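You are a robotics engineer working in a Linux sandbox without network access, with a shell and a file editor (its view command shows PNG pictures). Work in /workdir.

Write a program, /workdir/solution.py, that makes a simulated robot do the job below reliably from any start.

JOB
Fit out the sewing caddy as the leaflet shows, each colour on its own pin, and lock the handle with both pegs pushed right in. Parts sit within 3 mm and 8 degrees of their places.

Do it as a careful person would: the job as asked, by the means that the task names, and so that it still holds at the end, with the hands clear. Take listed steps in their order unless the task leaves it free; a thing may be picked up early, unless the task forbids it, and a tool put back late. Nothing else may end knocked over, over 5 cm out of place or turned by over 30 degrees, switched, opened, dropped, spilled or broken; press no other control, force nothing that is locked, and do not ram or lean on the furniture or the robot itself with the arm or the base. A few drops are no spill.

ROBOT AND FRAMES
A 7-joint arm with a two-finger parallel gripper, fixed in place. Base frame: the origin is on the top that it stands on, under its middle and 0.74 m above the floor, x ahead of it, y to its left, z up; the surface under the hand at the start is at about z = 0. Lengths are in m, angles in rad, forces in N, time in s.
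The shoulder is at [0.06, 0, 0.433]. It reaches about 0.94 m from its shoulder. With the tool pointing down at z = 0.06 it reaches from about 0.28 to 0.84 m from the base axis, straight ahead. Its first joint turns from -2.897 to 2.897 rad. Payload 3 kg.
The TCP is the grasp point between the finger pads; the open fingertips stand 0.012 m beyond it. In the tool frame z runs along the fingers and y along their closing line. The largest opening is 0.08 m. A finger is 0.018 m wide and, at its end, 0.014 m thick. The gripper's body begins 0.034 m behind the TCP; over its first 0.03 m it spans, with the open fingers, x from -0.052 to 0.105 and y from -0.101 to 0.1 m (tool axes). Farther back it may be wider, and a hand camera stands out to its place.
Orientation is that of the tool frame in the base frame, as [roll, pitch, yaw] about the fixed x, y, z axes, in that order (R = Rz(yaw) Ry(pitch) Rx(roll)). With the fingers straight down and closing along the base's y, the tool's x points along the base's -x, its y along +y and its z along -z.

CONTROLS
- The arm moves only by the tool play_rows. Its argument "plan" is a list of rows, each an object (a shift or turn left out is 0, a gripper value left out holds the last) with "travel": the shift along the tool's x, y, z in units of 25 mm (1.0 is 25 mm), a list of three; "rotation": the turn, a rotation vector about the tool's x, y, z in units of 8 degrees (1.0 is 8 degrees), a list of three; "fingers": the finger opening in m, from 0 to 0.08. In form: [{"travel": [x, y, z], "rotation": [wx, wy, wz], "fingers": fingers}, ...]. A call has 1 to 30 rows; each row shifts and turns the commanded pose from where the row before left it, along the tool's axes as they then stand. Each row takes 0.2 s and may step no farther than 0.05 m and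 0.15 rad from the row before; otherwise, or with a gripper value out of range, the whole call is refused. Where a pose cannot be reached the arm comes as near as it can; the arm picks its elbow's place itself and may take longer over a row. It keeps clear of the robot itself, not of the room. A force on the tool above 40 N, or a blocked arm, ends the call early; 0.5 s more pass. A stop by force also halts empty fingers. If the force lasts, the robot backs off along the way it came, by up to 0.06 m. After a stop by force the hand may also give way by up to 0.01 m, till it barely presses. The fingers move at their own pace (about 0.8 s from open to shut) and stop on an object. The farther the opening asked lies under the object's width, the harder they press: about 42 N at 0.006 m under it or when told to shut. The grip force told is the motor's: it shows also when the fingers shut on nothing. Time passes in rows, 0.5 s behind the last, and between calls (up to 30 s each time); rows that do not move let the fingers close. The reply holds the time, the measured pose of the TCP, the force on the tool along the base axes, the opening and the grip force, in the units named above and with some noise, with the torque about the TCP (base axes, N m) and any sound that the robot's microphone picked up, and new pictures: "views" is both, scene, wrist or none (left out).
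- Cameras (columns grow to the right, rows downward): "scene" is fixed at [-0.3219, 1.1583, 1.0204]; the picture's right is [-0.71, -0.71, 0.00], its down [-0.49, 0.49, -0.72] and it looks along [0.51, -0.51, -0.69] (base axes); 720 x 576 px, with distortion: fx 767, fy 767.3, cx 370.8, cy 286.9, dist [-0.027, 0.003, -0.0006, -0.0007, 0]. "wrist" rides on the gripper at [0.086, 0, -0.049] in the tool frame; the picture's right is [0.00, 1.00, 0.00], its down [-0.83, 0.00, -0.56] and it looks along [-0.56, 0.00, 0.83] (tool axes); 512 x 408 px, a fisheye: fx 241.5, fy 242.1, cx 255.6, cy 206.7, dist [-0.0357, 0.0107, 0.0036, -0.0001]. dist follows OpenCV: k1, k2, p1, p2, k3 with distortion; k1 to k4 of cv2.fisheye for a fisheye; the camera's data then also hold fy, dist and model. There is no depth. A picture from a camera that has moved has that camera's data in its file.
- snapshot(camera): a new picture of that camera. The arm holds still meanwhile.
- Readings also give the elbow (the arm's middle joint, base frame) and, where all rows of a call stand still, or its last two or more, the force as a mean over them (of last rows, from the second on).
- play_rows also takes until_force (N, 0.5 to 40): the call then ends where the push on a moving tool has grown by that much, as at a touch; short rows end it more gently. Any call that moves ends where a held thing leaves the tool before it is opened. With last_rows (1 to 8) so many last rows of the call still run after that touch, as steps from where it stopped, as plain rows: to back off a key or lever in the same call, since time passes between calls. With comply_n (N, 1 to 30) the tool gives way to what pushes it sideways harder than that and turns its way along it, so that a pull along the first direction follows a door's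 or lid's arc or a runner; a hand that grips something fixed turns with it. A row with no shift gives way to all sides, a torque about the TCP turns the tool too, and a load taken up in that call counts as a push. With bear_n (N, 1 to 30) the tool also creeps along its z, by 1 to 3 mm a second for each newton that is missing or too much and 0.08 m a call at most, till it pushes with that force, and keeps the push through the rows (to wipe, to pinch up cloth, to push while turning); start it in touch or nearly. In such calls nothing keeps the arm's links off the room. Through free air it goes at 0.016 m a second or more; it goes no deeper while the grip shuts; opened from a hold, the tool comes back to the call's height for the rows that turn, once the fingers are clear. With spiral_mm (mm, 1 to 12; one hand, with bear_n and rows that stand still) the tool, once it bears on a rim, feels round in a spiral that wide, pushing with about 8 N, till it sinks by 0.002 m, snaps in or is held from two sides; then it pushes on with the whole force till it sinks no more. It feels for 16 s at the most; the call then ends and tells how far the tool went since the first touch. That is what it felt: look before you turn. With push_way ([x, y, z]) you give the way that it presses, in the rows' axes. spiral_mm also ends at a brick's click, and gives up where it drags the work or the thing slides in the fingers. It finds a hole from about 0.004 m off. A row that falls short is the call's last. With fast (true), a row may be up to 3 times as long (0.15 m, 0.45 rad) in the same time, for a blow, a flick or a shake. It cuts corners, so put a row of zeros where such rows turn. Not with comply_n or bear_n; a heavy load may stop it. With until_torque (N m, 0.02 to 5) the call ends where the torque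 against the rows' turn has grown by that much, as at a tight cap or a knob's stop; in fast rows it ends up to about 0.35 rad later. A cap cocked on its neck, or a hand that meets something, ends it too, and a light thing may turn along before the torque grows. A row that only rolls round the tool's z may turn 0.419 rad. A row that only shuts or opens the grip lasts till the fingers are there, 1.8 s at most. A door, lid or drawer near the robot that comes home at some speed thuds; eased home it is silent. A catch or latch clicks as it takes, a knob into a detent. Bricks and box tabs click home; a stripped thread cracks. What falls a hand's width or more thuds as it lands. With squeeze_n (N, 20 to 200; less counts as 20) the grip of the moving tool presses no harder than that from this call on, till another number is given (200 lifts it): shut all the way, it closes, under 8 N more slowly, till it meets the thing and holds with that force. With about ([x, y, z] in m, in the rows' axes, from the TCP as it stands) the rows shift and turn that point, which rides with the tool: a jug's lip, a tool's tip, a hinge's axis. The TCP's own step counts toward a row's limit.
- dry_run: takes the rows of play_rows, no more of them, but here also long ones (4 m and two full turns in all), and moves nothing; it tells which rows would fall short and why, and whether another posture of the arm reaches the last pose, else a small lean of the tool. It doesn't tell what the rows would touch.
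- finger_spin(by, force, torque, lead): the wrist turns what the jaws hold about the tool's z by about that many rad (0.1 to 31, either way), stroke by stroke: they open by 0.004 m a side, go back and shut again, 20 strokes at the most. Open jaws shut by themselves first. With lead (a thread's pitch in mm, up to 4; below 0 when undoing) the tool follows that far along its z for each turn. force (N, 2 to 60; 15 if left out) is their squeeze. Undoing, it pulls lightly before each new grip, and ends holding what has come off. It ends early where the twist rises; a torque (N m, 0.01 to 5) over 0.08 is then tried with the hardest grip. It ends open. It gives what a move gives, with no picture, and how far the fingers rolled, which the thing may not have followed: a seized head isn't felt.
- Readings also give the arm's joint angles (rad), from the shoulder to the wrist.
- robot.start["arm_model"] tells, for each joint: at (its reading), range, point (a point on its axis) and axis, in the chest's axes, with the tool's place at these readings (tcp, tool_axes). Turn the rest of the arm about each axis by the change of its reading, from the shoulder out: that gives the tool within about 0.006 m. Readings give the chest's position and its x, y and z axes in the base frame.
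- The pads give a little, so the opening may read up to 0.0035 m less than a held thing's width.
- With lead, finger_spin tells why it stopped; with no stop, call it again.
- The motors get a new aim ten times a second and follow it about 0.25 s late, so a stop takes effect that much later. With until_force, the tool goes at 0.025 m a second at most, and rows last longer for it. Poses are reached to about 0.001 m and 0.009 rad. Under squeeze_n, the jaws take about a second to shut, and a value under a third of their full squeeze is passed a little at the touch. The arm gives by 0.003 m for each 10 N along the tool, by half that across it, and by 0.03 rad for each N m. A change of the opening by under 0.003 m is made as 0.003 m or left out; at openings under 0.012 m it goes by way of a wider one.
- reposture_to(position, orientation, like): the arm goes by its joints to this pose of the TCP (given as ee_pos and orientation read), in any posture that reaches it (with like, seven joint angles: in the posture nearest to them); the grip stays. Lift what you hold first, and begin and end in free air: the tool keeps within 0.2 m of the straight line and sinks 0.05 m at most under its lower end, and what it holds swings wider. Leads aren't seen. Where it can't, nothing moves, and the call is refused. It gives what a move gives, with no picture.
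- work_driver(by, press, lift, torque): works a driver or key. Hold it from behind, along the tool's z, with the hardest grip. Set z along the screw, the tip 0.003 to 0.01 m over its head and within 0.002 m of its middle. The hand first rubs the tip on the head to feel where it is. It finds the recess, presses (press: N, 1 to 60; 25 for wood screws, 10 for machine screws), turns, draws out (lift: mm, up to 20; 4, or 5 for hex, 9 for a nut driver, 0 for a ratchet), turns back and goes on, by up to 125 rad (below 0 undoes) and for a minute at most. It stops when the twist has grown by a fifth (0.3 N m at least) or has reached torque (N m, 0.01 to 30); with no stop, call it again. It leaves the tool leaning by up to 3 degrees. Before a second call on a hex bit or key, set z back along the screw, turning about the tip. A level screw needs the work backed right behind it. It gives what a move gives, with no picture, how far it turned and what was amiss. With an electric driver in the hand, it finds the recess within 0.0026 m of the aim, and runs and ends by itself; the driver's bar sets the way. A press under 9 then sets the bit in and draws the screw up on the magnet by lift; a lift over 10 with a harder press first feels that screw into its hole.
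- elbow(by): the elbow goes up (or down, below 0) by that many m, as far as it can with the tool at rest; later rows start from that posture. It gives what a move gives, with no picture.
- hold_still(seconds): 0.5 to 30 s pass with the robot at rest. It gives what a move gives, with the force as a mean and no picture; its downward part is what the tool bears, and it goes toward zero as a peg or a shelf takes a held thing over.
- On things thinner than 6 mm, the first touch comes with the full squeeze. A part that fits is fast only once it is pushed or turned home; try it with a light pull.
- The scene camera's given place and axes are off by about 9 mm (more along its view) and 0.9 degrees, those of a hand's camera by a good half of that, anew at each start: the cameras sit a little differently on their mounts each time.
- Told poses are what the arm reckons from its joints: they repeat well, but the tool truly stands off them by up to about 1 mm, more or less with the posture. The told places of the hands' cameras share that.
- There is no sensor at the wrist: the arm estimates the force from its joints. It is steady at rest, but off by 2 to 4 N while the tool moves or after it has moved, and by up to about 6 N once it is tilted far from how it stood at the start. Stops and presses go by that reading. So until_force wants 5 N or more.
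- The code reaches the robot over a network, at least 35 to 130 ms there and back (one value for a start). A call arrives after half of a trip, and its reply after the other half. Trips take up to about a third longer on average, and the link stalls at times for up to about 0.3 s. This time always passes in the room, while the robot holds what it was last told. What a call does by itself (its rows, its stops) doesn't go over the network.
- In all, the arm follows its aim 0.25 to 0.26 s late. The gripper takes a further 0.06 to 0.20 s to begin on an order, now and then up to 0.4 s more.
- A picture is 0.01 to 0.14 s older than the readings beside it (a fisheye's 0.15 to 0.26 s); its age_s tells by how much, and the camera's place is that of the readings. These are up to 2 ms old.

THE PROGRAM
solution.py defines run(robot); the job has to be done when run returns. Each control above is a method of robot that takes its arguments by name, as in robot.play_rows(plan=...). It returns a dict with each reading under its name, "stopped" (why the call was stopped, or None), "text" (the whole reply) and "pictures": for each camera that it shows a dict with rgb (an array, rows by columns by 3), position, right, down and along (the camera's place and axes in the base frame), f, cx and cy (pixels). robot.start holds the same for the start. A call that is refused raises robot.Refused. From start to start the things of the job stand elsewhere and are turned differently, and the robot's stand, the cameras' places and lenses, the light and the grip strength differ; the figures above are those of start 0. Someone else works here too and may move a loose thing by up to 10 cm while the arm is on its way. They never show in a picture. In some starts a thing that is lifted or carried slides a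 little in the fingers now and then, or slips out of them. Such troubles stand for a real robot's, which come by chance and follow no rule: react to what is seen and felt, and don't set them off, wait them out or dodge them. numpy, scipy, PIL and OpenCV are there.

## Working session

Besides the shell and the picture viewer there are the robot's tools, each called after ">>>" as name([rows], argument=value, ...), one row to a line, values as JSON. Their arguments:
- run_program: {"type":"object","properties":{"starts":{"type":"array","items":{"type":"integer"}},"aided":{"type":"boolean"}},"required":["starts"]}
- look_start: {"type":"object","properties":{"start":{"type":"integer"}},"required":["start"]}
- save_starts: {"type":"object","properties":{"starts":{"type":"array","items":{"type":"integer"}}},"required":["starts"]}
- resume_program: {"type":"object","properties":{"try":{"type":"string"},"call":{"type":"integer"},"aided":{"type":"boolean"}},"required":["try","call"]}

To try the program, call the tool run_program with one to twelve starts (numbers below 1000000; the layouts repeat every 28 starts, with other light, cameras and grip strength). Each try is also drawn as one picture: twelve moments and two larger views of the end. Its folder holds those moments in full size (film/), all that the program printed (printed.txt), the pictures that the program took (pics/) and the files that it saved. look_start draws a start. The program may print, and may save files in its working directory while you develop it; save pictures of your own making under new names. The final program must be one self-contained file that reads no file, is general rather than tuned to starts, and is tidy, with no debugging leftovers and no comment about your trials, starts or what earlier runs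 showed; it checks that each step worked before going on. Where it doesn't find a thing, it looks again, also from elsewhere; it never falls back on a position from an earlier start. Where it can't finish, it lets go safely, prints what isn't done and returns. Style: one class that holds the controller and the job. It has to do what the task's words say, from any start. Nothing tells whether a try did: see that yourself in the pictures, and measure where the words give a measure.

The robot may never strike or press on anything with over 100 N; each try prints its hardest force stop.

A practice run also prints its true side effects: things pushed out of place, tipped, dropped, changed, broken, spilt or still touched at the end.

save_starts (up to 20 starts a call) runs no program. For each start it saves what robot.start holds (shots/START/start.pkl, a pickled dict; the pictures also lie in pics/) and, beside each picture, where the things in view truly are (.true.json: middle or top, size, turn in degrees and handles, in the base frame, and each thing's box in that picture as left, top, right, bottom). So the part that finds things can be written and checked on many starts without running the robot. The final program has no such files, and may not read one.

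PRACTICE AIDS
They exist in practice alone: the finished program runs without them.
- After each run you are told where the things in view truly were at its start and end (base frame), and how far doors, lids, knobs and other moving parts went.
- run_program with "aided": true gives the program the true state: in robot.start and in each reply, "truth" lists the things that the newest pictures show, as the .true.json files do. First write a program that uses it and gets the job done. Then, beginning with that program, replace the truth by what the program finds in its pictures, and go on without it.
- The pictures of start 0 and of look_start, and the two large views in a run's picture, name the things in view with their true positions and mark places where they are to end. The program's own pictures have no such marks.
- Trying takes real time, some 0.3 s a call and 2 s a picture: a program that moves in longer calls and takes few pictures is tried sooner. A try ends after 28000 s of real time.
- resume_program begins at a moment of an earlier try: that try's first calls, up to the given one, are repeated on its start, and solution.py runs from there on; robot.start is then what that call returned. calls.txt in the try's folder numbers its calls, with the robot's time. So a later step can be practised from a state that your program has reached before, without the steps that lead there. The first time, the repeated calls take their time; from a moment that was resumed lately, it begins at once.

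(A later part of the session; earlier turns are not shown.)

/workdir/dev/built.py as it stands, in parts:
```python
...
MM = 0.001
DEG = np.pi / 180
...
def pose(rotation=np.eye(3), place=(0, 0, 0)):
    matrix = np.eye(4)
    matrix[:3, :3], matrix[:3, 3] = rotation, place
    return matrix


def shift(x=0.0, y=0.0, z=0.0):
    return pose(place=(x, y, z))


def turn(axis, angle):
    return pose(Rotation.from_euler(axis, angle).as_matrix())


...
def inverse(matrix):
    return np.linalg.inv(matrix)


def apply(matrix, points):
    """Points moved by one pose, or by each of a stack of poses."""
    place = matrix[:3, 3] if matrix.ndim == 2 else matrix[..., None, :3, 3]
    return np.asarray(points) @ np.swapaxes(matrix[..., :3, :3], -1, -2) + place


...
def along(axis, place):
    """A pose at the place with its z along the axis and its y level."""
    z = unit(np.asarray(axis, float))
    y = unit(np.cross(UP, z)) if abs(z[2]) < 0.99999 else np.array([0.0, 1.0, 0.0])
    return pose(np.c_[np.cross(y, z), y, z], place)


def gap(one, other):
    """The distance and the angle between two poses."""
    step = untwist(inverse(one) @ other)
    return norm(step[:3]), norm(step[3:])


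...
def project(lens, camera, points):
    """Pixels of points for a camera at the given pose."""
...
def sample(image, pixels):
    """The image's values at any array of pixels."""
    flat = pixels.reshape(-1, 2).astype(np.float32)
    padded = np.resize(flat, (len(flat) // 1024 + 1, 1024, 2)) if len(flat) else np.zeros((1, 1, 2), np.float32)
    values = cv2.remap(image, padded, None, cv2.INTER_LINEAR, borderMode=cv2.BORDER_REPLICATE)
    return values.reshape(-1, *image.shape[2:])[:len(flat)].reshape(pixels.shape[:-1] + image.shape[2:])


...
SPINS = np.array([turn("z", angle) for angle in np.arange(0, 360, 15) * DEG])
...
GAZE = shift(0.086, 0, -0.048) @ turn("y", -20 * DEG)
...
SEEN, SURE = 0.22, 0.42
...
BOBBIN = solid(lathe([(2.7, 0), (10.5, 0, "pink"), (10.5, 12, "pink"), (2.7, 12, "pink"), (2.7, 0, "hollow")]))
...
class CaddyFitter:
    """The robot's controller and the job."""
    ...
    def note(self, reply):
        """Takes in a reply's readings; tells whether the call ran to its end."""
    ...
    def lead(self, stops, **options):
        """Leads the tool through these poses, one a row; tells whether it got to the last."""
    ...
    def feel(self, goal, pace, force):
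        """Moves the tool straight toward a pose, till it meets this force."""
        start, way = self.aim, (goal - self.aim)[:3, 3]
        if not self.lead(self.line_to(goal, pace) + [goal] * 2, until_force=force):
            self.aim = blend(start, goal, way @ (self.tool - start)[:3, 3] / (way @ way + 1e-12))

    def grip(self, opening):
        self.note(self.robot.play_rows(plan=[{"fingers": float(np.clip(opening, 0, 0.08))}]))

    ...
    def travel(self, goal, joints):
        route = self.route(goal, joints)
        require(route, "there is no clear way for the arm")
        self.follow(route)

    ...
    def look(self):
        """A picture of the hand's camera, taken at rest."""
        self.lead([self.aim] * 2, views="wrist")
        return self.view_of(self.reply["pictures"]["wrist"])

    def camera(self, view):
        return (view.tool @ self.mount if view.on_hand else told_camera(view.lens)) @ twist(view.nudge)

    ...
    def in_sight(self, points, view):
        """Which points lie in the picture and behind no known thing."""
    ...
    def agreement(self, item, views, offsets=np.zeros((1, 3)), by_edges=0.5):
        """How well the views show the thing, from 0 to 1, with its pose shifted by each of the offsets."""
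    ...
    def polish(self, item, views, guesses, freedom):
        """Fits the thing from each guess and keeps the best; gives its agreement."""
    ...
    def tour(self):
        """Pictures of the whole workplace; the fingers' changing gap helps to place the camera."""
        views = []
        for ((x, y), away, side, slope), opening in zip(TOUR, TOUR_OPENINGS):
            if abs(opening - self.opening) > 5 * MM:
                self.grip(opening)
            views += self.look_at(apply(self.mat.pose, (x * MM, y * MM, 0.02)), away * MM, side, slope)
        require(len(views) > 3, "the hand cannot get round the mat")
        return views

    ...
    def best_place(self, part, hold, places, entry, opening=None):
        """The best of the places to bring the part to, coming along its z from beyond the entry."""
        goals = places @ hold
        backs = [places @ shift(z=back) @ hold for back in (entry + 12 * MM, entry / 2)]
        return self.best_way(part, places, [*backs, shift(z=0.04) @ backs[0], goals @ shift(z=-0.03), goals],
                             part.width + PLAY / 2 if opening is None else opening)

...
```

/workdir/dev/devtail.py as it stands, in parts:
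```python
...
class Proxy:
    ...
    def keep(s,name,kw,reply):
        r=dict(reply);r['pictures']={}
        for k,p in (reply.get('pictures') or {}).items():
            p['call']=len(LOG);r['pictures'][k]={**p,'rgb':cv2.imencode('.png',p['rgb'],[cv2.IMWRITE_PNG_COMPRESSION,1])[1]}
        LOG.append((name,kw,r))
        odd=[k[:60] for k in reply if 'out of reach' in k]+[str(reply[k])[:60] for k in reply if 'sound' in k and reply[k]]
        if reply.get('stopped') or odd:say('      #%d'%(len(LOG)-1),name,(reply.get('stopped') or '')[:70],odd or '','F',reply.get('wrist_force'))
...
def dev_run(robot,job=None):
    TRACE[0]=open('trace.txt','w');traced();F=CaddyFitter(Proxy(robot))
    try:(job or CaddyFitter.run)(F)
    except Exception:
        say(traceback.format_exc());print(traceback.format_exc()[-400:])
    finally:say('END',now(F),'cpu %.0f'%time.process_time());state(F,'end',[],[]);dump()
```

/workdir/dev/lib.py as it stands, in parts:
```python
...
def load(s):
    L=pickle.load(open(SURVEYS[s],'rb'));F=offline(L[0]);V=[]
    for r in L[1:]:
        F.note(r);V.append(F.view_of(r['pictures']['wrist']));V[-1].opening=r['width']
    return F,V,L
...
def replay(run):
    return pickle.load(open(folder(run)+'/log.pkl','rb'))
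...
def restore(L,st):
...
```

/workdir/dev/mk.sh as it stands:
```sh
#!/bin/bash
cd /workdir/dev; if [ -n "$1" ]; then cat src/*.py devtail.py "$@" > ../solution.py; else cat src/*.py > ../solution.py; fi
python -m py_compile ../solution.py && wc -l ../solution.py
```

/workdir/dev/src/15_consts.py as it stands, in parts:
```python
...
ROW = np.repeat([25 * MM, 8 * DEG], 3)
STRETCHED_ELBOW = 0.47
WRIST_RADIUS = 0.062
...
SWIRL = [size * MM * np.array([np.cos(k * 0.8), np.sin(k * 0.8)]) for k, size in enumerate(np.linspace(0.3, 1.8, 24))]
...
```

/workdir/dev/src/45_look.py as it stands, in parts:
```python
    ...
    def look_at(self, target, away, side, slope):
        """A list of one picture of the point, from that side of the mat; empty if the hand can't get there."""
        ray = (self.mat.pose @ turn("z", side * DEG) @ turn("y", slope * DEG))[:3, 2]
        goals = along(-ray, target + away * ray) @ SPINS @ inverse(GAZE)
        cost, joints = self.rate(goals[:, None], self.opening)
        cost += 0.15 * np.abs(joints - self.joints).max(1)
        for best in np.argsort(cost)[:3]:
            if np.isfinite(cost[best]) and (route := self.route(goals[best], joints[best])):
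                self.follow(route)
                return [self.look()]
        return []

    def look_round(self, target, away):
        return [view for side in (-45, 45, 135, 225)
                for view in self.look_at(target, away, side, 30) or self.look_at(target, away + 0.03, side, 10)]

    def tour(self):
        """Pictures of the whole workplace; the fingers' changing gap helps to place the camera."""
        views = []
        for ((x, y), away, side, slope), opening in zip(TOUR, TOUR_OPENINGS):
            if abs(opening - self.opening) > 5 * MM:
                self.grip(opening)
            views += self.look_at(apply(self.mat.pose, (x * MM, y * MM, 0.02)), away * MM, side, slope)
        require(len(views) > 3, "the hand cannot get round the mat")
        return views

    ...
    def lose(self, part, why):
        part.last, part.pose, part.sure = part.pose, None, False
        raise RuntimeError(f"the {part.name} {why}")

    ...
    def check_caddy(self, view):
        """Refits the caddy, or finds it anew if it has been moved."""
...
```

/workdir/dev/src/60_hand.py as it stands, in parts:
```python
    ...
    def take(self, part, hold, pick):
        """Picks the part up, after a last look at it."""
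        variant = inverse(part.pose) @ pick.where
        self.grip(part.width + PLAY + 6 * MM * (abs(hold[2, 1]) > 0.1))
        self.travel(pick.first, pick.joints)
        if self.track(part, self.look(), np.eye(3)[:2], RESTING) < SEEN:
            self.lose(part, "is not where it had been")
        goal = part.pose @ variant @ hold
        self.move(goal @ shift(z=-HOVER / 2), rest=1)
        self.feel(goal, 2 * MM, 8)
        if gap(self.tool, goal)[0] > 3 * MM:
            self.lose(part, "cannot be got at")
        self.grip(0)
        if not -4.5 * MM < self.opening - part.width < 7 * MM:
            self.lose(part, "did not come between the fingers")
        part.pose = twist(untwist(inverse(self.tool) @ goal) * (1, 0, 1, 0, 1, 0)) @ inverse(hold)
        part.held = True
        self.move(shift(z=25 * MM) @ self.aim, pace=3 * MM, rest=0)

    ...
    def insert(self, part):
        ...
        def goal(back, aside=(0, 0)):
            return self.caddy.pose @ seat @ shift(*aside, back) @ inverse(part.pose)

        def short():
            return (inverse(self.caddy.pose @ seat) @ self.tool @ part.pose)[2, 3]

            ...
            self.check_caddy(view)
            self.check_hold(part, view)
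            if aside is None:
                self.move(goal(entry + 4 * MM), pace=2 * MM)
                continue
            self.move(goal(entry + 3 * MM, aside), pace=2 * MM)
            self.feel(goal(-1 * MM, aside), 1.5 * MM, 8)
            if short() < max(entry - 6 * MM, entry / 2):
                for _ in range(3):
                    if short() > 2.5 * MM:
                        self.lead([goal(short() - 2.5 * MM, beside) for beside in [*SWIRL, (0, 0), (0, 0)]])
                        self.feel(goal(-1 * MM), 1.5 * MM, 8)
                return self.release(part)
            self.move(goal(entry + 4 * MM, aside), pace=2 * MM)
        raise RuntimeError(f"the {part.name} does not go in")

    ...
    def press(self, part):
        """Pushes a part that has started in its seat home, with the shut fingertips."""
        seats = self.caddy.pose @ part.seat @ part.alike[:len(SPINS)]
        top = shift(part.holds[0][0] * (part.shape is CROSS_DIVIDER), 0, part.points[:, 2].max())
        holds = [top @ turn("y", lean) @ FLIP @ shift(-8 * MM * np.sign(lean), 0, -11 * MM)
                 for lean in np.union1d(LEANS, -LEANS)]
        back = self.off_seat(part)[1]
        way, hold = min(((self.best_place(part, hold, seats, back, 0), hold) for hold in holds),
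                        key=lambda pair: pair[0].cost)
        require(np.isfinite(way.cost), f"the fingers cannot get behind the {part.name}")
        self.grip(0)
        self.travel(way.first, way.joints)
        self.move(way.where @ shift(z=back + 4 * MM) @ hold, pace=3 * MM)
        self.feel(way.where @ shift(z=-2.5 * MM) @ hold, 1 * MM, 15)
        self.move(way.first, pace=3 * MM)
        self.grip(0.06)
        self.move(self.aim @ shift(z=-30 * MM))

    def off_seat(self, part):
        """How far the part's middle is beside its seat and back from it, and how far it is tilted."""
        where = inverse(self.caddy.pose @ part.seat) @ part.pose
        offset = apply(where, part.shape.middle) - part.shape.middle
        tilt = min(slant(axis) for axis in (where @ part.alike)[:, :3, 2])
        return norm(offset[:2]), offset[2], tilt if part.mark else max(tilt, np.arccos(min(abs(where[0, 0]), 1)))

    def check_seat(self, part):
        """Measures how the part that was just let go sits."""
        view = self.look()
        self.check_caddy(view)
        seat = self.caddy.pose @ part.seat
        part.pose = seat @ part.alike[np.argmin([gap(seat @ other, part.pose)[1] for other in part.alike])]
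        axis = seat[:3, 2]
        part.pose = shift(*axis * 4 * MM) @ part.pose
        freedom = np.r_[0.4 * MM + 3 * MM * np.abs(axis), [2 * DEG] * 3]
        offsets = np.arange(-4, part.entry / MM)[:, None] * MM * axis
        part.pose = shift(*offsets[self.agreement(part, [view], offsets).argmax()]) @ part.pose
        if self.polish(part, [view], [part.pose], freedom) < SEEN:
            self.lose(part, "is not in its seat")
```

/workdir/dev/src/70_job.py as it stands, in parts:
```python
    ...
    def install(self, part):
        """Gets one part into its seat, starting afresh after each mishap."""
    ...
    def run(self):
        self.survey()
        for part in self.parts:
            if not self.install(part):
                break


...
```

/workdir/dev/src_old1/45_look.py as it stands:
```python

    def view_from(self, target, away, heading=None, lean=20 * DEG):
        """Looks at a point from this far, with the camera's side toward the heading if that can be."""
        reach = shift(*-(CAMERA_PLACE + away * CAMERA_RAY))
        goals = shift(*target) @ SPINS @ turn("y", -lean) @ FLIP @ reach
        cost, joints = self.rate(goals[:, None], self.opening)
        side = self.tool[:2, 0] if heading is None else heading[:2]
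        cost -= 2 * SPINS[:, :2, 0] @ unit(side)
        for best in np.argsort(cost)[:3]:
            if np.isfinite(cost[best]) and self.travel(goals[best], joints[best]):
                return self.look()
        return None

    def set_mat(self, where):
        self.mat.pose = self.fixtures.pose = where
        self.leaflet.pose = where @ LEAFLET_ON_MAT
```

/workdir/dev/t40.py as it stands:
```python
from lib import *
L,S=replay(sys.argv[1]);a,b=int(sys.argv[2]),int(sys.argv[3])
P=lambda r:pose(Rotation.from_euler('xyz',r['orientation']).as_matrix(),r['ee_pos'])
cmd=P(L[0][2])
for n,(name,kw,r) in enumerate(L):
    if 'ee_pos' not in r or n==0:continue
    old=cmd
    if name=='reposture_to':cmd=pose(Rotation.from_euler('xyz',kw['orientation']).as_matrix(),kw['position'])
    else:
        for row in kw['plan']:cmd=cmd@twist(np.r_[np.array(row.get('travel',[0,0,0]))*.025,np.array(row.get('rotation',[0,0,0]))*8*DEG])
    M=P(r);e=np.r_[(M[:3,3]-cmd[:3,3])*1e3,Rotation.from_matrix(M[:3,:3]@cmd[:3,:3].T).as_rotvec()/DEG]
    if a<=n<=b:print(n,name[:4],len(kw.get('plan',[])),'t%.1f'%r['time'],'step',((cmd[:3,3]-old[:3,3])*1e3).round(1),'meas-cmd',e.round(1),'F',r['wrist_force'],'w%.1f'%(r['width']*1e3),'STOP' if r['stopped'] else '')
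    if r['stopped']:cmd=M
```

View /workdir/pics/a.png

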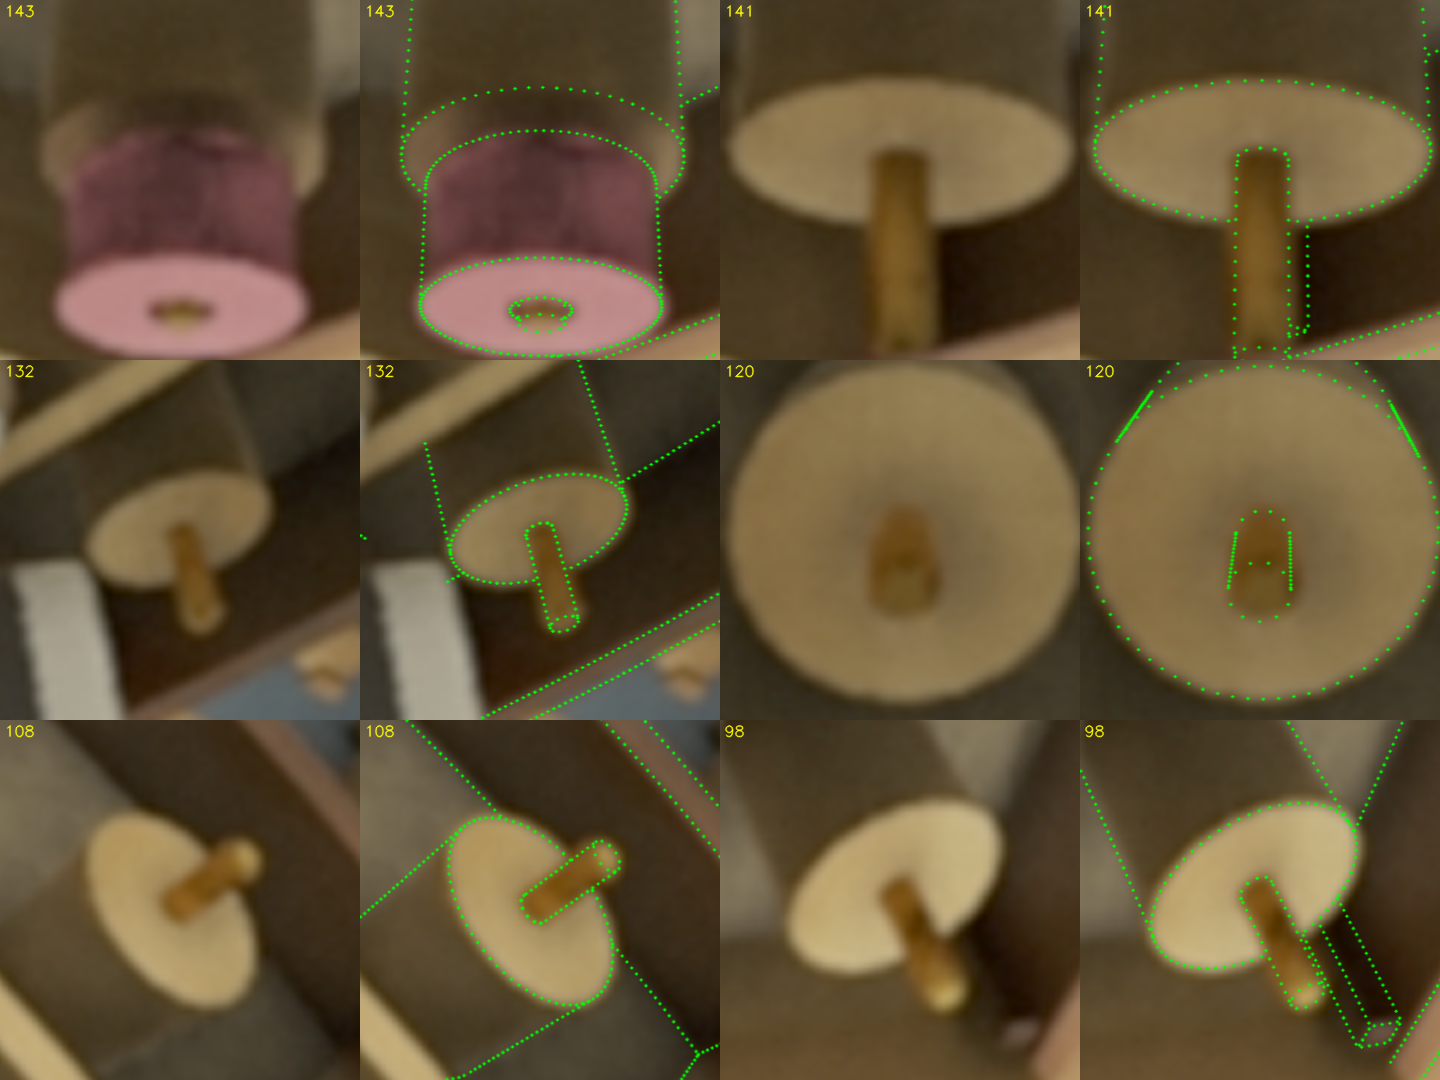

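```bash
cd /workdir/dev; sed -i "s/    if r\['stopped'\]:cmd=M/    if r['stopped']:cmd=cmd.copy();cmd[2,3]=M[2,3]/; s/'F',r\['wrist_force'\]/'z %.1f'%(M[2,3]*1e3),'F',r['wrist_force'],r['torque']/" t40.py; OMP_NUM_THREADS=1 python t40.py 021 346 356; python -c "
from PIL import Image
im=Image.open('/workdir/runs/021_start2/film.png');print(im.size)"; ls /workdir/runs/021_start2/film
```

```text
346 play 2 t755.0 step [0. 0. 0.] meas-cmd [-0.2  0.   0.1  0.   0.  -0. ] z 95.1 F [1.3, -0.5, -1.6] [0.21, 0.04, -0.03] w19.8 
347 play 3 t756.5 step [ 0.1  0.1 -1. ] meas-cmd [-0.  -0.2 -0.1  0.2 -0.1 -0. ] z 93.9 F [1.8, 0.4, -0.7] [0.11, 0.07, -0.02] w19.8 
348 play 16 t759.4 step [ -0.   -0.1 -20. ] meas-cmd [-0.2 -0.4  8.1  0.3 -0.1  0. ] z 82.1 F [2.3, 0.3, -2.6] [-0.03, 0.22, 0.02] w19.8 STOP
349 play 26 t765.2 step [-0.  -0.  -2.5] meas-cmd [-0.1 -0.4  2.1  0.2 -0.2  0.1] z 81.7 F [1.5, 0.8, 2.6] [0.05, 0.18, 0.05] w19.8 
350 play 6 t767.0 step [-0.  -0.  -5.6] meas-cmd [ 0.6 -0.6  4.5  0.1 -0.3  0. ] z 78.5 F [1.1, -0.3, 7.5] [0.06, 0.07, 0.04] w19.8 
351 play 26 t772.9 step [0. 0. 2.] meas-cmd [ 0.1 -0.3  2.4  0.2 -0.2 -0.1] z 78.4 F [1.0, 0.2, 1.8] [0.13, 0.04, 0.02] w19.8 
352 play 4 t774.3 step [-0. -0. -2.] meas-cmd [ 0.2 -0.4  4.1  0.2 -0.2 -0.1] z 78.1 F [0.5, 1.2, 7.6] [0.04, 0.12, 0.01] w19.8 
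353 play 26 t780.1 step [0.  0.  1.6] meas-cmd [ 0.1 -0.3  2.4  0.2 -0.2 -0.1] z 78.0 F [0.8, 0.5, 3.4] [0.01, 0.08, 0.01] w19.8 
354 play 4 t781.5 step [-0.  -0.  -1.6] meas-cmd [ 0.1 -0.3  4.   0.2 -0.2 -0.1] z 78.0 F [0.2, 1.1, 6.7] [0.01, 0.08, 0.01] w19.8 
355 play 1 t783.0 step [0. 0. 0.] meas-cmd [ 0.  -0.5  4.1  0.2 -0.2 -0.1] z 78.1 F [1.2, 0.2, -0.3] [0.0, 0.09, 0.01] w26.6 
356 play 12 t786.0 step [-9.7 -9.6 37.6] meas-cmd [-0.2 -0.8  1.8  0.2 -0.2 -0.1] z 113.4 F [1.4, 0.4, -0.4] [-0.05, 0.2, 0.02] w26.6 
(1280, 1000)
00_0s.png
01_22s.png
02_87s.png
03_110s.png
04_138s.png
05_199s.png
06_248s.png
07_350s.png
08_433s.png
09_537s.png
10_744s.png
11_796s.png
```

View /workdir/runs/021_start2/film.png

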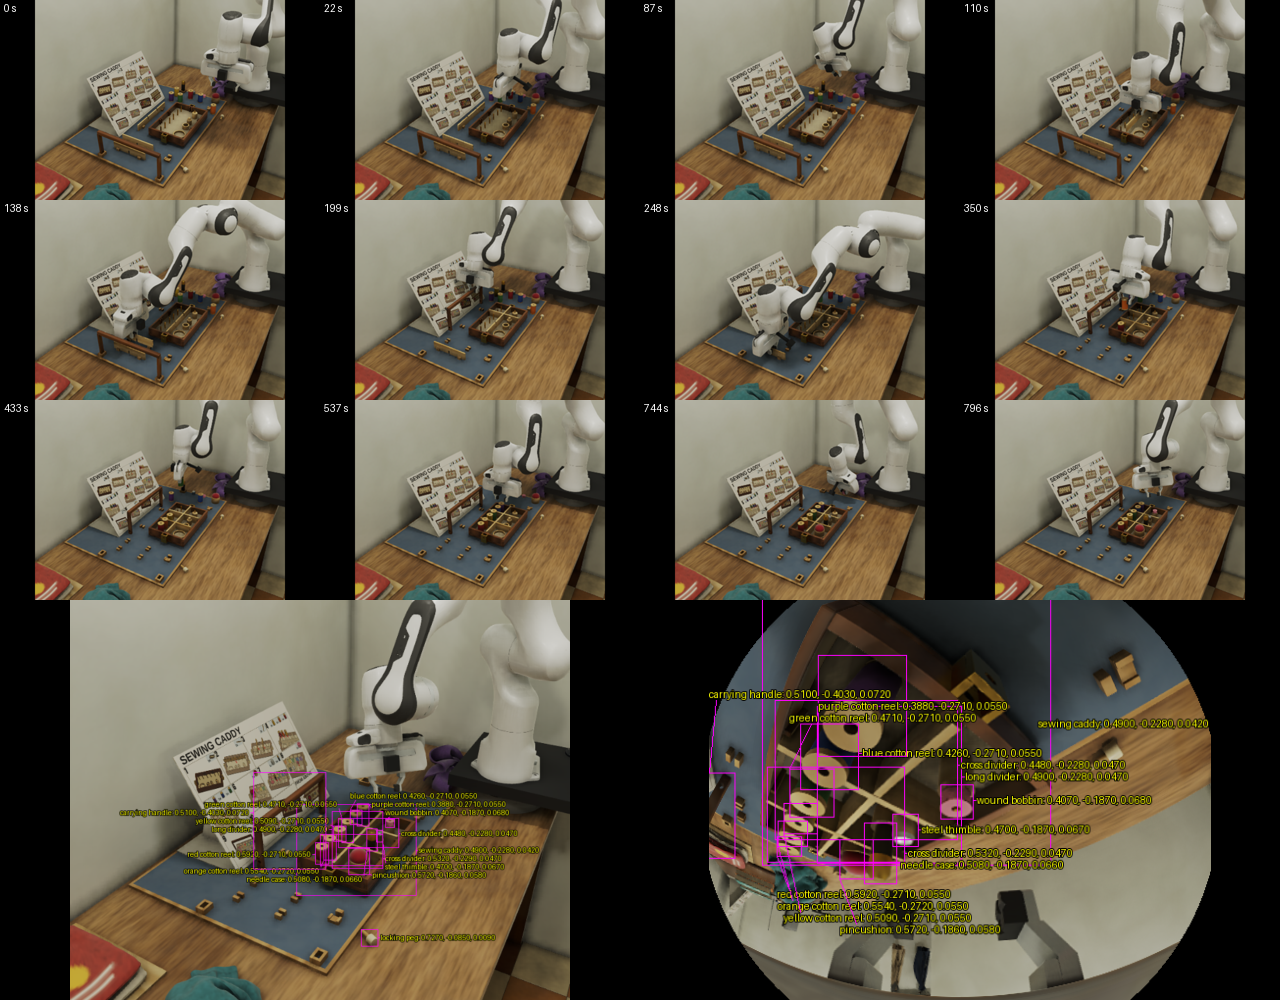

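```bash
cd /workdir/dev; cat > t43.py <<'EOF'
from lib import *
L,S=replay('021');F,V,_=restore(L,S[1]);best=[]
xs,zs=np.meshgrid(np.arange(-210,210,.33)*MM,np.arange(297,0,-.33)*MM);P=apply(F.leaflet.pose,np.dstack([xs,0*xs,zs]).reshape(-1,3)).reshape(*xs.shape,3)
acc=np.zeros((*xs.shape,3));wt=np.zeros(xs.shape)
for st in S:
    if st['tag']!='track' or st['call'] in best:continue
    best.append(st['call'])
    if len(best)>22:break
    F,V,_=restore(L,st);v=V[0];C=F.camera(v);uv=project(v.lens,C,P)
    vis=cv2.resize(F.in_sight(P[::10,::10].reshape(-1,3),v).reshape(P[::10,::10].shape[:2]).astype(np.float32),xs.shape[::-1])>.99
    r=np.minimum(norm(np.gradient(uv,axis=0),axis=2),norm(np.gradient(uv,axis=1),axis=2))*vis
    im=sample(v.lens['rgb'],uv);m=r>wt;acc[m]=im[m];wt[m]=r[m]
cv2.imwrite('/workdir/pics/a.png',(255*(acc/acc.max())**.8)[:,:,::-1])
EOF
OMP_NUM_THREADS=1 python t43.py; ls /workdir/pics
```

```text
a.png
m0.png
m1.png
m2.png
m3.png[ WARN:0@4.811] global loadsave.cpp:1063 imwrite_ Unsupported depth image for selected encoder is fallbacked to CV_8U.
```

View /workdir/pics/a.png

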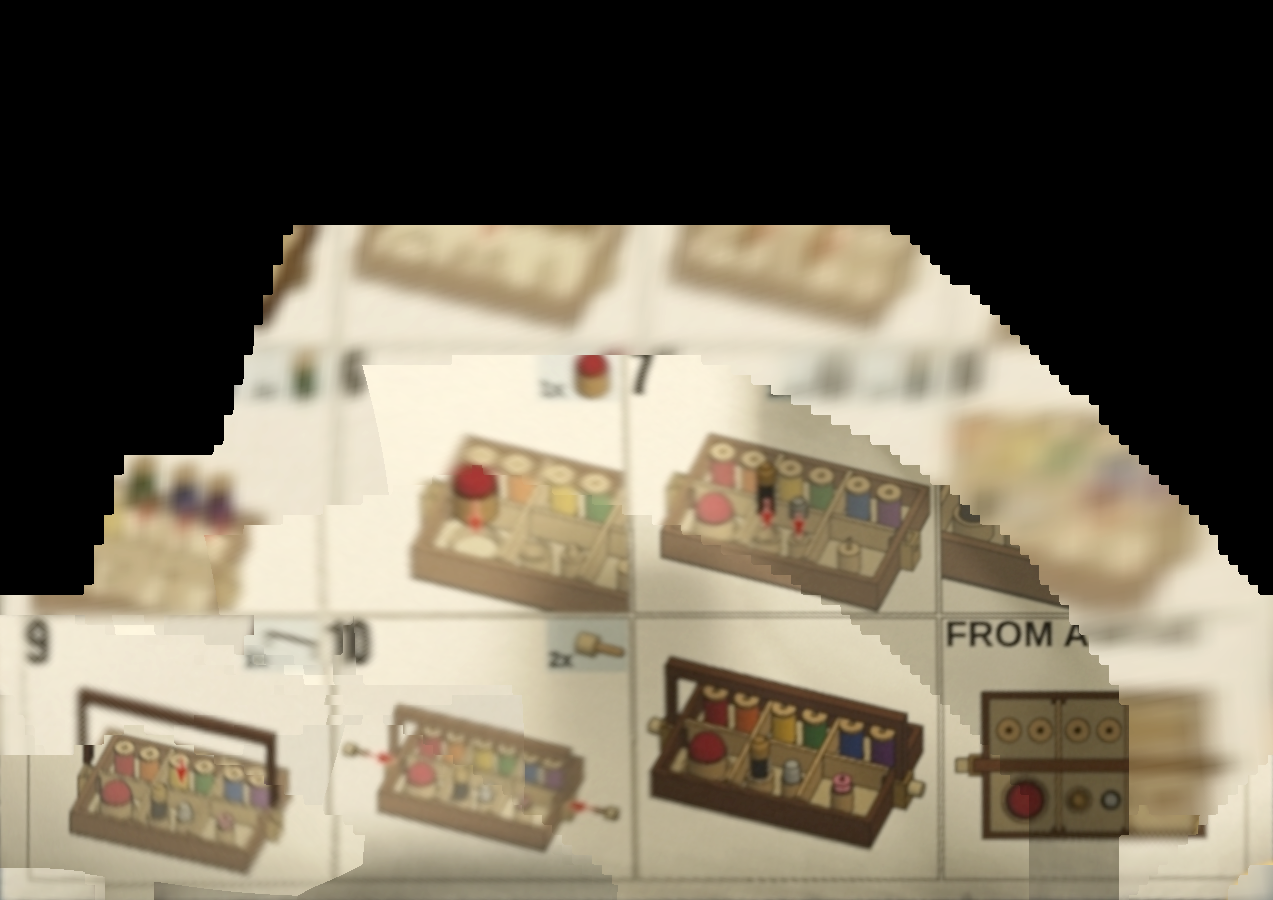

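```bash
cd /workdir/dev; pkill -f fake.py; sed 's/np.float64//g' /tmp/f1.txt | cut -c1-400 | tail -n +6; python - <<'EOF'
def sub(f,a,b):
    s=open(f).read();assert a in s,(f,a);open(f,'w').write(s.replace(a,b,1))
sub('src/60_hand.py','''                for _ in range(3):
                    if short() > 2.5 * MM:
                        self.lead([goal(short() - 2.5 * MM, beside) for beside in [*SWIRL, (0, 0), (0, 0)]])
                        self.feel(goal(-1 * MM), 1.5 * MM, 8)
''','''                for force in (12, 18, 24):
                    if short() > 1.5 * MM:
                        self.lead([goal(short() - 2.5 * MM, beside) for beside in [*SWIRL, (0, 0), (0, 0)]])
                        self.feel(goal(-force * GIVE), 1.5 * MM, force)
''')
sub('src/15_consts.py','STRETCHED_ELBOW','GIVE = 0.3 * MM\nSTRETCHED_ELBOW')
sub('src/60_hand.py','''        back = self.off_seat(part)[1]
        way, hold = min(((self.best_place(part, hold, seats, back, 0), hold) for hold in holds),''','''        back, opening = self.off_seat(part)[1], 8 * MM * (part.shape is BOBBIN)
        way, hold = min(((self.best_place(part, hold, seats, back, opening), hold) for hold in holds),''')
sub('src/60_hand.py','''        self.grip(0)
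        self.travel(way.first''','''        self.grip(opening)
        self.travel(way.first''')
sub('src/70_job.py','''        for part in self.parts:
            if not self.install(part):''','''        self.fit_out()

    def fit_out(self):
        for part in self.parts:
            if part.fitted is None and not self.install(part):''')
EOF
cat >> devtail.py <<'EOF'
def resumed(robot,run,k,job=None):
    """goes on from state k of a run (resume_program at that state's call)"""
    L,S=pickle.load(open(f'/workdir/runs/{run}/log.pkl','rb'));st=S[k];first=dict(L[0][2]);now_=robot.start
    first['pictures']={k:{**p,'rgb':cv2.imdecode(p['rgb'],1)} for k,p in first['pictures'].items()}
    class R:
        start=first
        def __getattr__(s,n):return getattr(robot,n)
    def go(F):
        F.mount,F.tints=st['mount'],dict(st['tints']);F.robot.keep('resume',{},now_);F.note(now_);F.aim=F.tool
        for t,d in zip(F.things,st['things']):vars(t).update(d)
        (job or CaddyFitter.fit_out)(F)
    dev_run(R(),go)
EOF
cat > x_res.py <<'EOF'
def run(robot):resumed(robot,'021_start2',134)
EOF
./mk.sh x_res.py; sed -n 329,332p ../runs/021_start2/calls.txt
```

```text
5 fitted 10 calls 281 looks 60 t 498 cpu 221 | tour 10; DOWN handle [-20  35] t0 |  | thimble: there is no way to grasp the thimble
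1441 ../solution.py
329 719.8 s play_rows
330 723.1 s play_rows
331 724.1 s play_rows
332 728.5 s play_rows
```

>>> resume_program(try="021_start2", call=331, aided=true)

```text
start 2: the program ran to its end; ended at 943 s after 114 calls; force stops 0; side effects: none; picture: runs/022_start2/film.png
truly, at the start (base frame, m): sewing caddy middle [0.49, -0.229, 0.042], turned -180.0 degrees; long divider middle [0.49, -0.384, 0.027], turned -180.0 degrees; cross divider middle [0.765, -0.323, 0.027], turned -90.0 degrees; cross divider middle [0.705, -0.323, 0.027], turned -90.0 degrees; red cotton reel middle [0.203, -0.305, 0.035], turned 85.0 degrees; orange cotton reel middle [0.291, -0.134, 0.035], turned 165.0 degrees; yellow cotton reel middle [0.215, -0.389, 0.035], turned -180.0 degrees; green cotton reel middle [0.269, -0.338, 0.035], turned 141.0 degrees; blue cotton reel middle [0.215, -0.239, 0.035], turned -180.0 degrees; purple cotton reel middle [0.28, -0.389, 0.035], turned -180.0 degrees; wound bobbin middle [0.15, -0.244, 0.015], turned -180.0 degrees; pincushion middle [0.175, -0.164, 0.038], turned -180.0 degrees; needle case middle [0.15, -0.379, 0.046], turned -180.0 degrees; steel thimble middle [0.15, -0.309, 0.021], turned -180.0 degrees; carrying handle middle [0.828, -0.278, 0.072], turned -90.0 degrees; locking peg middle [0.727, -0.085, 0.009], turned 65.0 degrees
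truly, at the end (base frame, m): sewing caddy middle [0.49, -0.228, 0.042], turned -180.0 degrees; long divider middle [0.49, -0.228, 0.047], turned 180.0 degrees; cross divider middle [0.532, -0.229, 0.047], turned 90.0 degrees; cross divider middle [0.449, -0.228, 0.047], turned -90.0 degrees; red cotton reel middle [0.592, -0.271, 0.055], turned -95.0 degrees; orange cotton reel middle [0.554, -0.272, 0.055], turned 11.0 degrees; yellow cotton reel middle [0.51, -0.271, 0.055], turned -135.0 degrees; green cotton reel middle [0.471, -0.271, 0.055], turned -146.0 degrees; blue cotton reel middle [0.426, -0.271, 0.055], turned 11.0 degrees; purple cotton reel middle [0.388, -0.271, 0.055], turned -122.0 degrees; wound bobbin middle [0.407, -0.187, 0.066], turned 60.0 degrees; pincushion middle [0.573, -0.186, 0.058], turned -120.0 degrees; needle case middle [0.508, -0.187, 0.066], turned 150.0 degrees; steel thimble middle [0.47, -0.187, 0.067], turned 49.0 degrees; carrying handle middle [0.49, -0.229, 0.088], turned 0.0 degrees; locking peg middle [0.727, -0.085, 0.009], turned 65.0 degrees
```

```bash
cd /workdir/runs/022_start2; cut -c1-140 trace.txt | sed 's/the force on the tool changed by as much as was ask//'
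```

```text
== bobbin #1 t724 s0
  plan bobbin cpu 4 hold [  3.   0.  16. 180.  20.   0.] pick cost 5.1 tilt 20
  take bobbin #1 t724 s1
    track bobbin  0.58 err[-0.8  0.2 -0.4] tilt 180/0 s2
    width 19.8 force 37.0
  insert bobbin #10 t744 s3
    track caddy  0.48 err[-0.1 -0.4  0.3] tilt 0/0 dyaw -0.1 s4
    track bobbin held 0.38 err[-0.2  0.6  0.6] tilt 1/0 s5
    track caddy  0.47 err[-0.1 -0.4  0.3] tilt 0/0 dyaw -0.1 s6
    track bobbin held 0.31 err[0.3 0.5 0.6] tilt 0/0 s7
      #18 play_rows stopped in row 12:   F [1.8, 0.6, -0.4]
    release #20 t768 off [0.8 1.5 0. ] F [1.4, 0.6, 7.9]
    track caddy  0.48 err[ 0.  -0.4  0.3] tilt 0/0 dyaw -0.0 s8
    seat 0.49 [0.4 1.1 0.7] err[0.4 0.4 0.4] tilt 1/0 s9
  -> True cpu 6
== handle #23 t774 s10
  plan handle cpu 0 hold [ 70.   0. 118. 180.   0.   0.] pick cost 0.0 tilt 0
  take handle #23 t774 s11
    track handle  0.50 err[ 0.3 -0.4  0. ] tilt 0/0 dyaw 0.1 s12
    width 15.8 force 36.7
  insert handle #31 t790 s13
    track caddy  0.45 err[ 0.5 -0.6  0.2] tilt 0/0 dyaw 0.0 s14
    track handle held 0.50 err[0.9 0.2 0.6] tilt 0/0 dyaw 0.0 s15
    track caddy  0.47 err[ 0.6 -0.5  0.1] tilt 0/0 dyaw 0.1 s16
    track handle held 0.50 err[ 1.   0.5 -0.4] tilt 0/0 dyaw 0.0 s17
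    release #39 t808 off [0.6 0.4 0.2] F [1.8, 0.5, 3.7]
    track caddy  0.44 err[ 0.5 -0.7  0.1] tilt 0/0 dyaw 0.1 s18
    seat 0.50 [0.3 1.8 0.8] err[-0.   0.5  1.4] tilt 1/0 dyaw 0.0 s19
  press handle #42 t813 s20
      #48 play_rows stopped in row 11:   F [1.5, -0.7, 0.9]
    track caddy  0.43 err[ 0.1 -0.8  0.1] tilt 0/0 dyaw 0.0 s21
    seat 0.54 [0.  4.8 2.3] err[0.  0.3 4.4] tilt 2/0 dyaw -0.1 s22
  press handle #52 t830 s23
    track caddy  0.43 err[ 0.4 -0.6  0.1] tilt 0/0 dyaw 0.1 s24
    seat 0.54 [0.  4.9 2.6] err[0.3 0.4 4.5] tilt 3/0 dyaw -0.1 s25
  press handle #61 t846 s26
    track caddy  0.43 err[ 0.3 -0.6  0. ] tilt 0/0 dyaw 0.0 s27
    seat 0.53 [0.  4.9 2.4] err[0.3 0.5 4.4] tilt 2/0 dyaw -0.1 s28
  press handle #70 t862 s29
    track caddy  0.43 err[ 0.2 -0.7  0. ] tilt 0/0 dyaw 0.0 s30
    seat 0.53 [0.  4.8 2.4] err[0.3 0.4 4.4] tilt 2/0 dyaw -0.1 s31
  press handle #79 t878 s32
    track caddy  0.42 err[ 0.3 -0.7  0.1] tilt 0/0 dyaw 0.0 s33
    seat 0.54 [0.  4.7 2.5] err[0.3 0.4 4.4] tilt 2/0 dyaw -0.1 s34
  press handle #88 t894 s35
    track caddy  0.42 err[ 0.3 -0.7  0.2] tilt 0/0 dyaw 0.0 s36
    seat 0.54 [0.  5.  2.5] err[0.3 0.4 4.7] tilt 2/0 dyaw -0.1 s37
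  press handle #97 t910 s38
    track caddy  0.43 err[ 0.3 -0.8  0.2] tilt 0/0 dyaw 0.0 s39
    seat 0.53 [0.  4.7 2.4] err[0.3 0.3 4.4] tilt 2/0 dyaw -0.1 s40
  press handle #106 t927 s41
    track caddy  0.43 err[ 0.5 -0.8  0.2] tilt 0/0 dyaw 0.1 s42
    seat 0.53 [0.  4.9 2.4] err[0.5 0.3 4.5] tilt 2/0 dyaw -0.1 s43
  -> False cpu 12
END #115 t943 cpu 18
```

View /workdir/runs/022_start2/film.png

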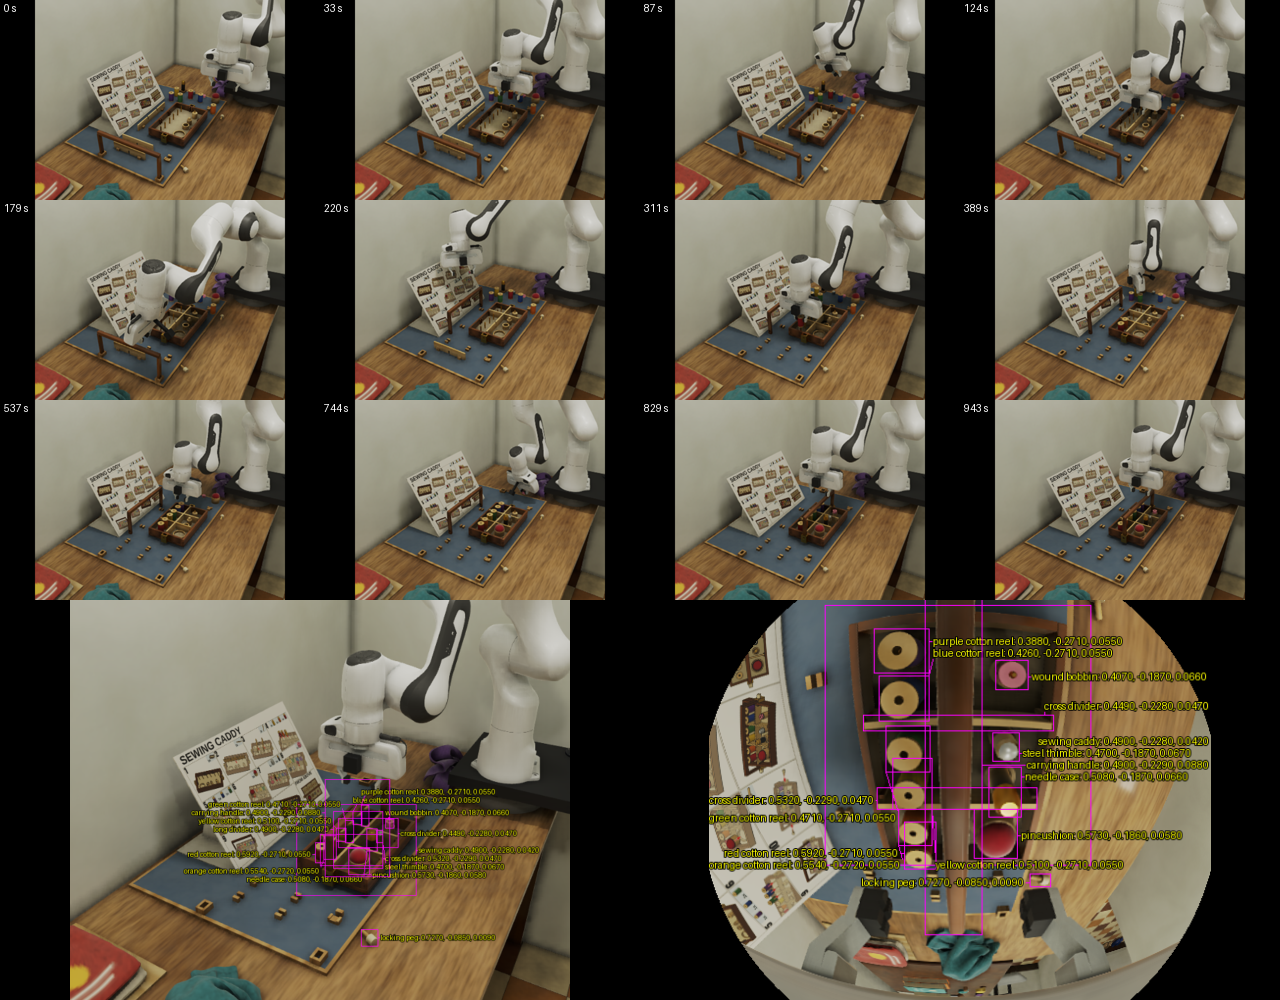

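```bash
cd /workdir/dev; python - <<'EOF'
def sub(f,a,b):
    s=open(f).read();assert a in s,(f,a);open(f,'w').write(s.replace(a,b,1))
sub('src/45_look.py','''        """A list of one picture of the point, from that side of the mat; empty if the hand can't get there."""
        ray = (self.mat.pose @ turn("z", side * DEG) @ turn("y", slope * DEG))[:3, 2]
        goals = along(-ray, target + away * ray) @ SPINS @ inverse(GAZE)''','''        """A list of one picture of a level frame's origin, from that side; empty if the hand can't get there."""
        ray = (target @ turn("z", side * DEG) @ turn("y", slope * DEG))[:3, 2]
        goals = along(-ray, target[:3, 3] + away * ray) @ SPINS @ inverse(GAZE)''')
sub('src/45_look.py','''    def look_round(self, target, away):
''','''    def look_round(self, point, away):
        target = pose(self.mat.pose[:3, :3], point)
''')
sub('src/45_look.py','self.look_at(apply(self.mat.pose, (x * MM, y * MM, 0.02)), away','self.look_at(self.mat.pose @ shift(x * MM, y * MM, 0.02), away')
s=open('src/60_hand.py').read()
i=s.index('    def check_seat')
s=s[:i]+'''    def check_seat(self, part):
        """Measures how the part that was just let go sits; a long one is looked at from its side too."""
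        views = [self.look()]
        self.check_caddy(views[0])
        seat = self.caddy.pose @ part.seat
        if not part.mark:
            target = seat @ shift(*part.shape.middle)
            views += self.look_at(target, 0.22, -90, 40) or self.look_at(target, 0.22, 90, 40)
        part.pose = seat @ part.alike[np.argmin([gap(seat @ other, part.pose)[1] for other in part.alike])]
        axis = seat[:3, 2]
        part.pose = shift(*axis * 4 * MM) @ part.pose
        freedom = np.r_[0.4 * MM + 3 * MM * np.abs(axis), [2 * DEG] * 3]
        offsets = np.arange(-4, part.entry / MM)[:, None] * MM * axis
        part.pose = shift(*offsets[self.agreement(part, views, offsets).argmax()]) @ part.pose
        if self.polish(part, views, [part.pose], freedom) < SEEN:
            self.lose(part, "is not in its seat")

'''
open('src/60_hand.py','w').write(s)
EOF
./mk.sh x_res.py
```

```text
1445 ../solution.py
```

>>> resume_program(try="021_start2", call=331, aided=true)

```text
start 2: the program ran to its end; ended at 882 s after 60 calls; force stops 0; side effects: none; picture: runs/023_start2/film.png
truly, at the start (base frame, m): sewing caddy middle [0.49, -0.229, 0.042], turned -180.0 degrees; long divider middle [0.49, -0.384, 0.027], turned -180.0 degrees; cross divider middle [0.765, -0.323, 0.027], turned -90.0 degrees; cross divider middle [0.705, -0.323, 0.027], turned -90.0 degrees; red cotton reel middle [0.203, -0.305, 0.035], turned 85.0 degrees; orange cotton reel middle [0.291, -0.134, 0.035], turned 165.0 degrees; yellow cotton reel middle [0.215, -0.389, 0.035], turned -180.0 degrees; green cotton reel middle [0.269, -0.338, 0.035], turned 141.0 degrees; blue cotton reel middle [0.215, -0.239, 0.035], turned -180.0 degrees; purple cotton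 reel middle [0.28, -0.389, 0.035], turned -180.0 degrees; wound bobbin middle [0.15, -0.244, 0.015], turned -180.0 degrees; pincushion middle [0.175, -0.164, 0.038], turned -180.0 degrees; needle case middle [0.15, -0.379, 0.046], turned -180.0 degrees; steel thimble middle [0.15, -0.309, 0.021], turned -180.0 degrees; carrying handle middle [0.828, -0.278, 0.072], turned -90.0 degrees; locking peg middle [0.727, -0.085, 0.009], turned 65.0 degrees
truly, at the end (base frame, m): sewing caddy middle [0.49, -0.228, 0.042], turned -180.0 degrees; long divider middle [0.49, -0.228, 0.047], turned 180.0 degrees; cross divider middle [0.532, -0.229, 0.047], turned 90.0 degrees; cross divider middle [0.448, -0.228, 0.047], turned -90.0 degrees; red cotton reel middle [0.592, -0.271, 0.055], turned -95.0 degrees; orange cotton reel middle [0.554, -0.272, 0.055], turned 11.0 degrees; yellow cotton reel middle [0.509, -0.271, 0.055], turned -135.0 degrees; green cotton reel middle [0.471, -0.271, 0.055], turned -146.0 degrees; blue cotton reel middle [0.426, -0.271, 0.055], turned 11.0 degrees; purple cotton reel middle [0.388, -0.271, 0.055], turned -122.0 degrees; wound bobbin middle [0.408, -0.187, 0.065], turned 59.0 degrees; pincushion middle [0.572, -0.186, 0.058], turned -120.0 degrees; needle case middle [0.508, -0.187, 0.066], turned 150.0 degrees; steel thimble middle [0.47, -0.187, 0.067], turned 49.0 degrees; carrying handle middle [0.49, -0.228, 0.088], turned 0.0 degrees; locking peg middle [0.727, -0.085, 0.009], turned 65.0 degrees
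peg: there is no way to grasp the peg
peg: there is no way to grasp the peg
peg: there is no way to grasp the peg
peg: there is no way to grasp the peg
peg: there is no way to grasp the peg
peg: there is no way to grasp the peg
peg: there is no way to grasp the peg
peg: there is no way to grasp the peg
peg: there is no way to grasp the peg
```

```bash
cd /workdir/runs/023_start2; cut -c1-140 trace.txt | sed 's/the force on the tool changed by as much as was ask//' | tail -n +22 | head -120
```

```text
    track caddy  0.45 err[ 0.4 -0.8  0.2] tilt 0/0 dyaw 0.0 s14
    track handle held 0.51 err[-0.  -0.2 -0.6] tilt 1/0 dyaw 0.1 s15
    track caddy  0.46 err[ 0.6 -0.5  0.1] tilt 0/0 dyaw 0.1 s16
    track handle held 0.49 err[ 0.3 -0.1 -0.9] tilt 0/0 dyaw 0.1 s17
      #39 play_rows stopped in row 27:   F [1.8, 0.8, 0.2]
    release #39 t807 off [0.6 0.8 0.3] F [1.8, 0.8, 0.2]
    track caddy  0.44 err[ 0.6 -0.7  0.1] tilt 0/0 dyaw 0.1 s18
    seat 0.52 [ 0.1 -0.1  0.5] err[ 0.5 -0.4 -0.5] tilt 0/0 dyaw 0.0 s19
  -> True cpu 3
== peg #46 t821 s20
  search peg #46 t821 s21
    found s22 cpu 2
      peg 0.51 err[-418.5    5.9    0.6] tilt 92/1
  plan peg cpu 3 None
  shift_aside peg #59 t848 s23
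  plan peg cpu 2 None
  plan peg cpu 2 None
  plan peg cpu 2 None
  plan peg cpu 2 None
  plan peg cpu 2 None
  shift_aside peg #59 t848 s24
  plan peg cpu 2 None
  plan peg cpu 2 None
  plan peg cpu 2 None
  plan peg cpu 2 None
  plan peg cpu 2 None
  shift_aside peg #59 t848 s25
  plan peg cpu 3 None
  plan peg cpu 3 None
  plan peg cpu 3 None
  plan peg cpu 3 None
  plan peg cpu 3 None
  make_way peg #59 t848 s26
  plan peg cpu 3 None
    FAIL there is no way to grasp the peg
  recover #59 t848
  plan peg cpu 3 None
  shift_aside peg #61 t882 s27
  plan peg cpu 2 None
  plan peg cpu 2 None
  plan peg cpu 2 None
  plan peg cpu 2 None
  plan peg cpu 2 None
  shift_aside peg #61 t882 s28
  plan peg cpu 2 None
  plan peg cpu 2 None
  plan peg cpu 2 None
  plan peg cpu 2 None
  plan peg cpu 2 None
  shift_aside peg #61 t882 s29
  plan peg cpu 3 None
  plan peg cpu 3 None
  plan peg cpu 3 None
  plan peg cpu 3 None
  plan peg cpu 3 None
  make_way peg #61 t882 s30
  plan peg cpu 3 None
    FAIL there is no way to grasp the peg
  recover #61 t882
  plan peg cpu 3 None
  shift_aside peg #61 t882 s31
  plan peg cpu 2 None
  plan peg cpu 2 None
  plan peg cpu 2 None
  plan peg cpu 2 None
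  plan peg cpu 2 None
  shift_aside peg #61 t882 s32
  plan peg cpu 2 None
  plan peg cpu 2 None
  plan peg cpu 2 None
  plan peg cpu 2 None
  plan peg cpu 2 None
  shift_aside peg #61 t882 s33
  plan peg cpu 3 None
  plan peg cpu 3 None
  plan peg cpu 3 None
  plan peg cpu 3 None
  plan peg cpu 3 None
  make_way peg #61 t882 s34
  plan peg cpu 3 None
    FAIL there is no way to grasp the peg
  recover #61 t882
  plan peg cpu 3 None
  shift_aside peg #61 t882 s35
  plan peg cpu 2 None
  plan peg cpu 2 None
  plan peg cpu 2 None
  plan peg cpu 2 None
  plan peg cpu 2 None
  shift_aside peg #61 t882 s36
  plan peg cpu 2 None
  plan peg cpu 2 None
  plan peg cpu 2 None
  plan peg cpu 2 None
  plan peg cpu 2 None
  shift_aside peg #61 t882 s37
  plan peg cpu 3 None
  plan peg cpu 3 None
  plan peg cpu 3 None
  plan peg cpu 3 None
  plan peg cpu 3 None
  make_way peg #61 t882 s38
  plan peg cpu 3 None
    FAIL there is no way to grasp the peg
  recover #61 t882
  plan peg cpu 3 None
  shift_aside peg #61 t882 s39
  plan peg cpu 2 None
  plan peg cpu 2 None
  plan peg cpu 2 None
  plan peg cpu 2 None
  plan peg cpu 2 None
  shift_aside peg #61 t882 s40
  plan peg cpu 2 None
  plan peg cpu 2 None
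  plan peg cpu 2 None
  plan peg cpu 2 None
  plan peg cpu 2 None
  shift_aside peg #61 t882 s41
  plan peg cpu 3 None
```

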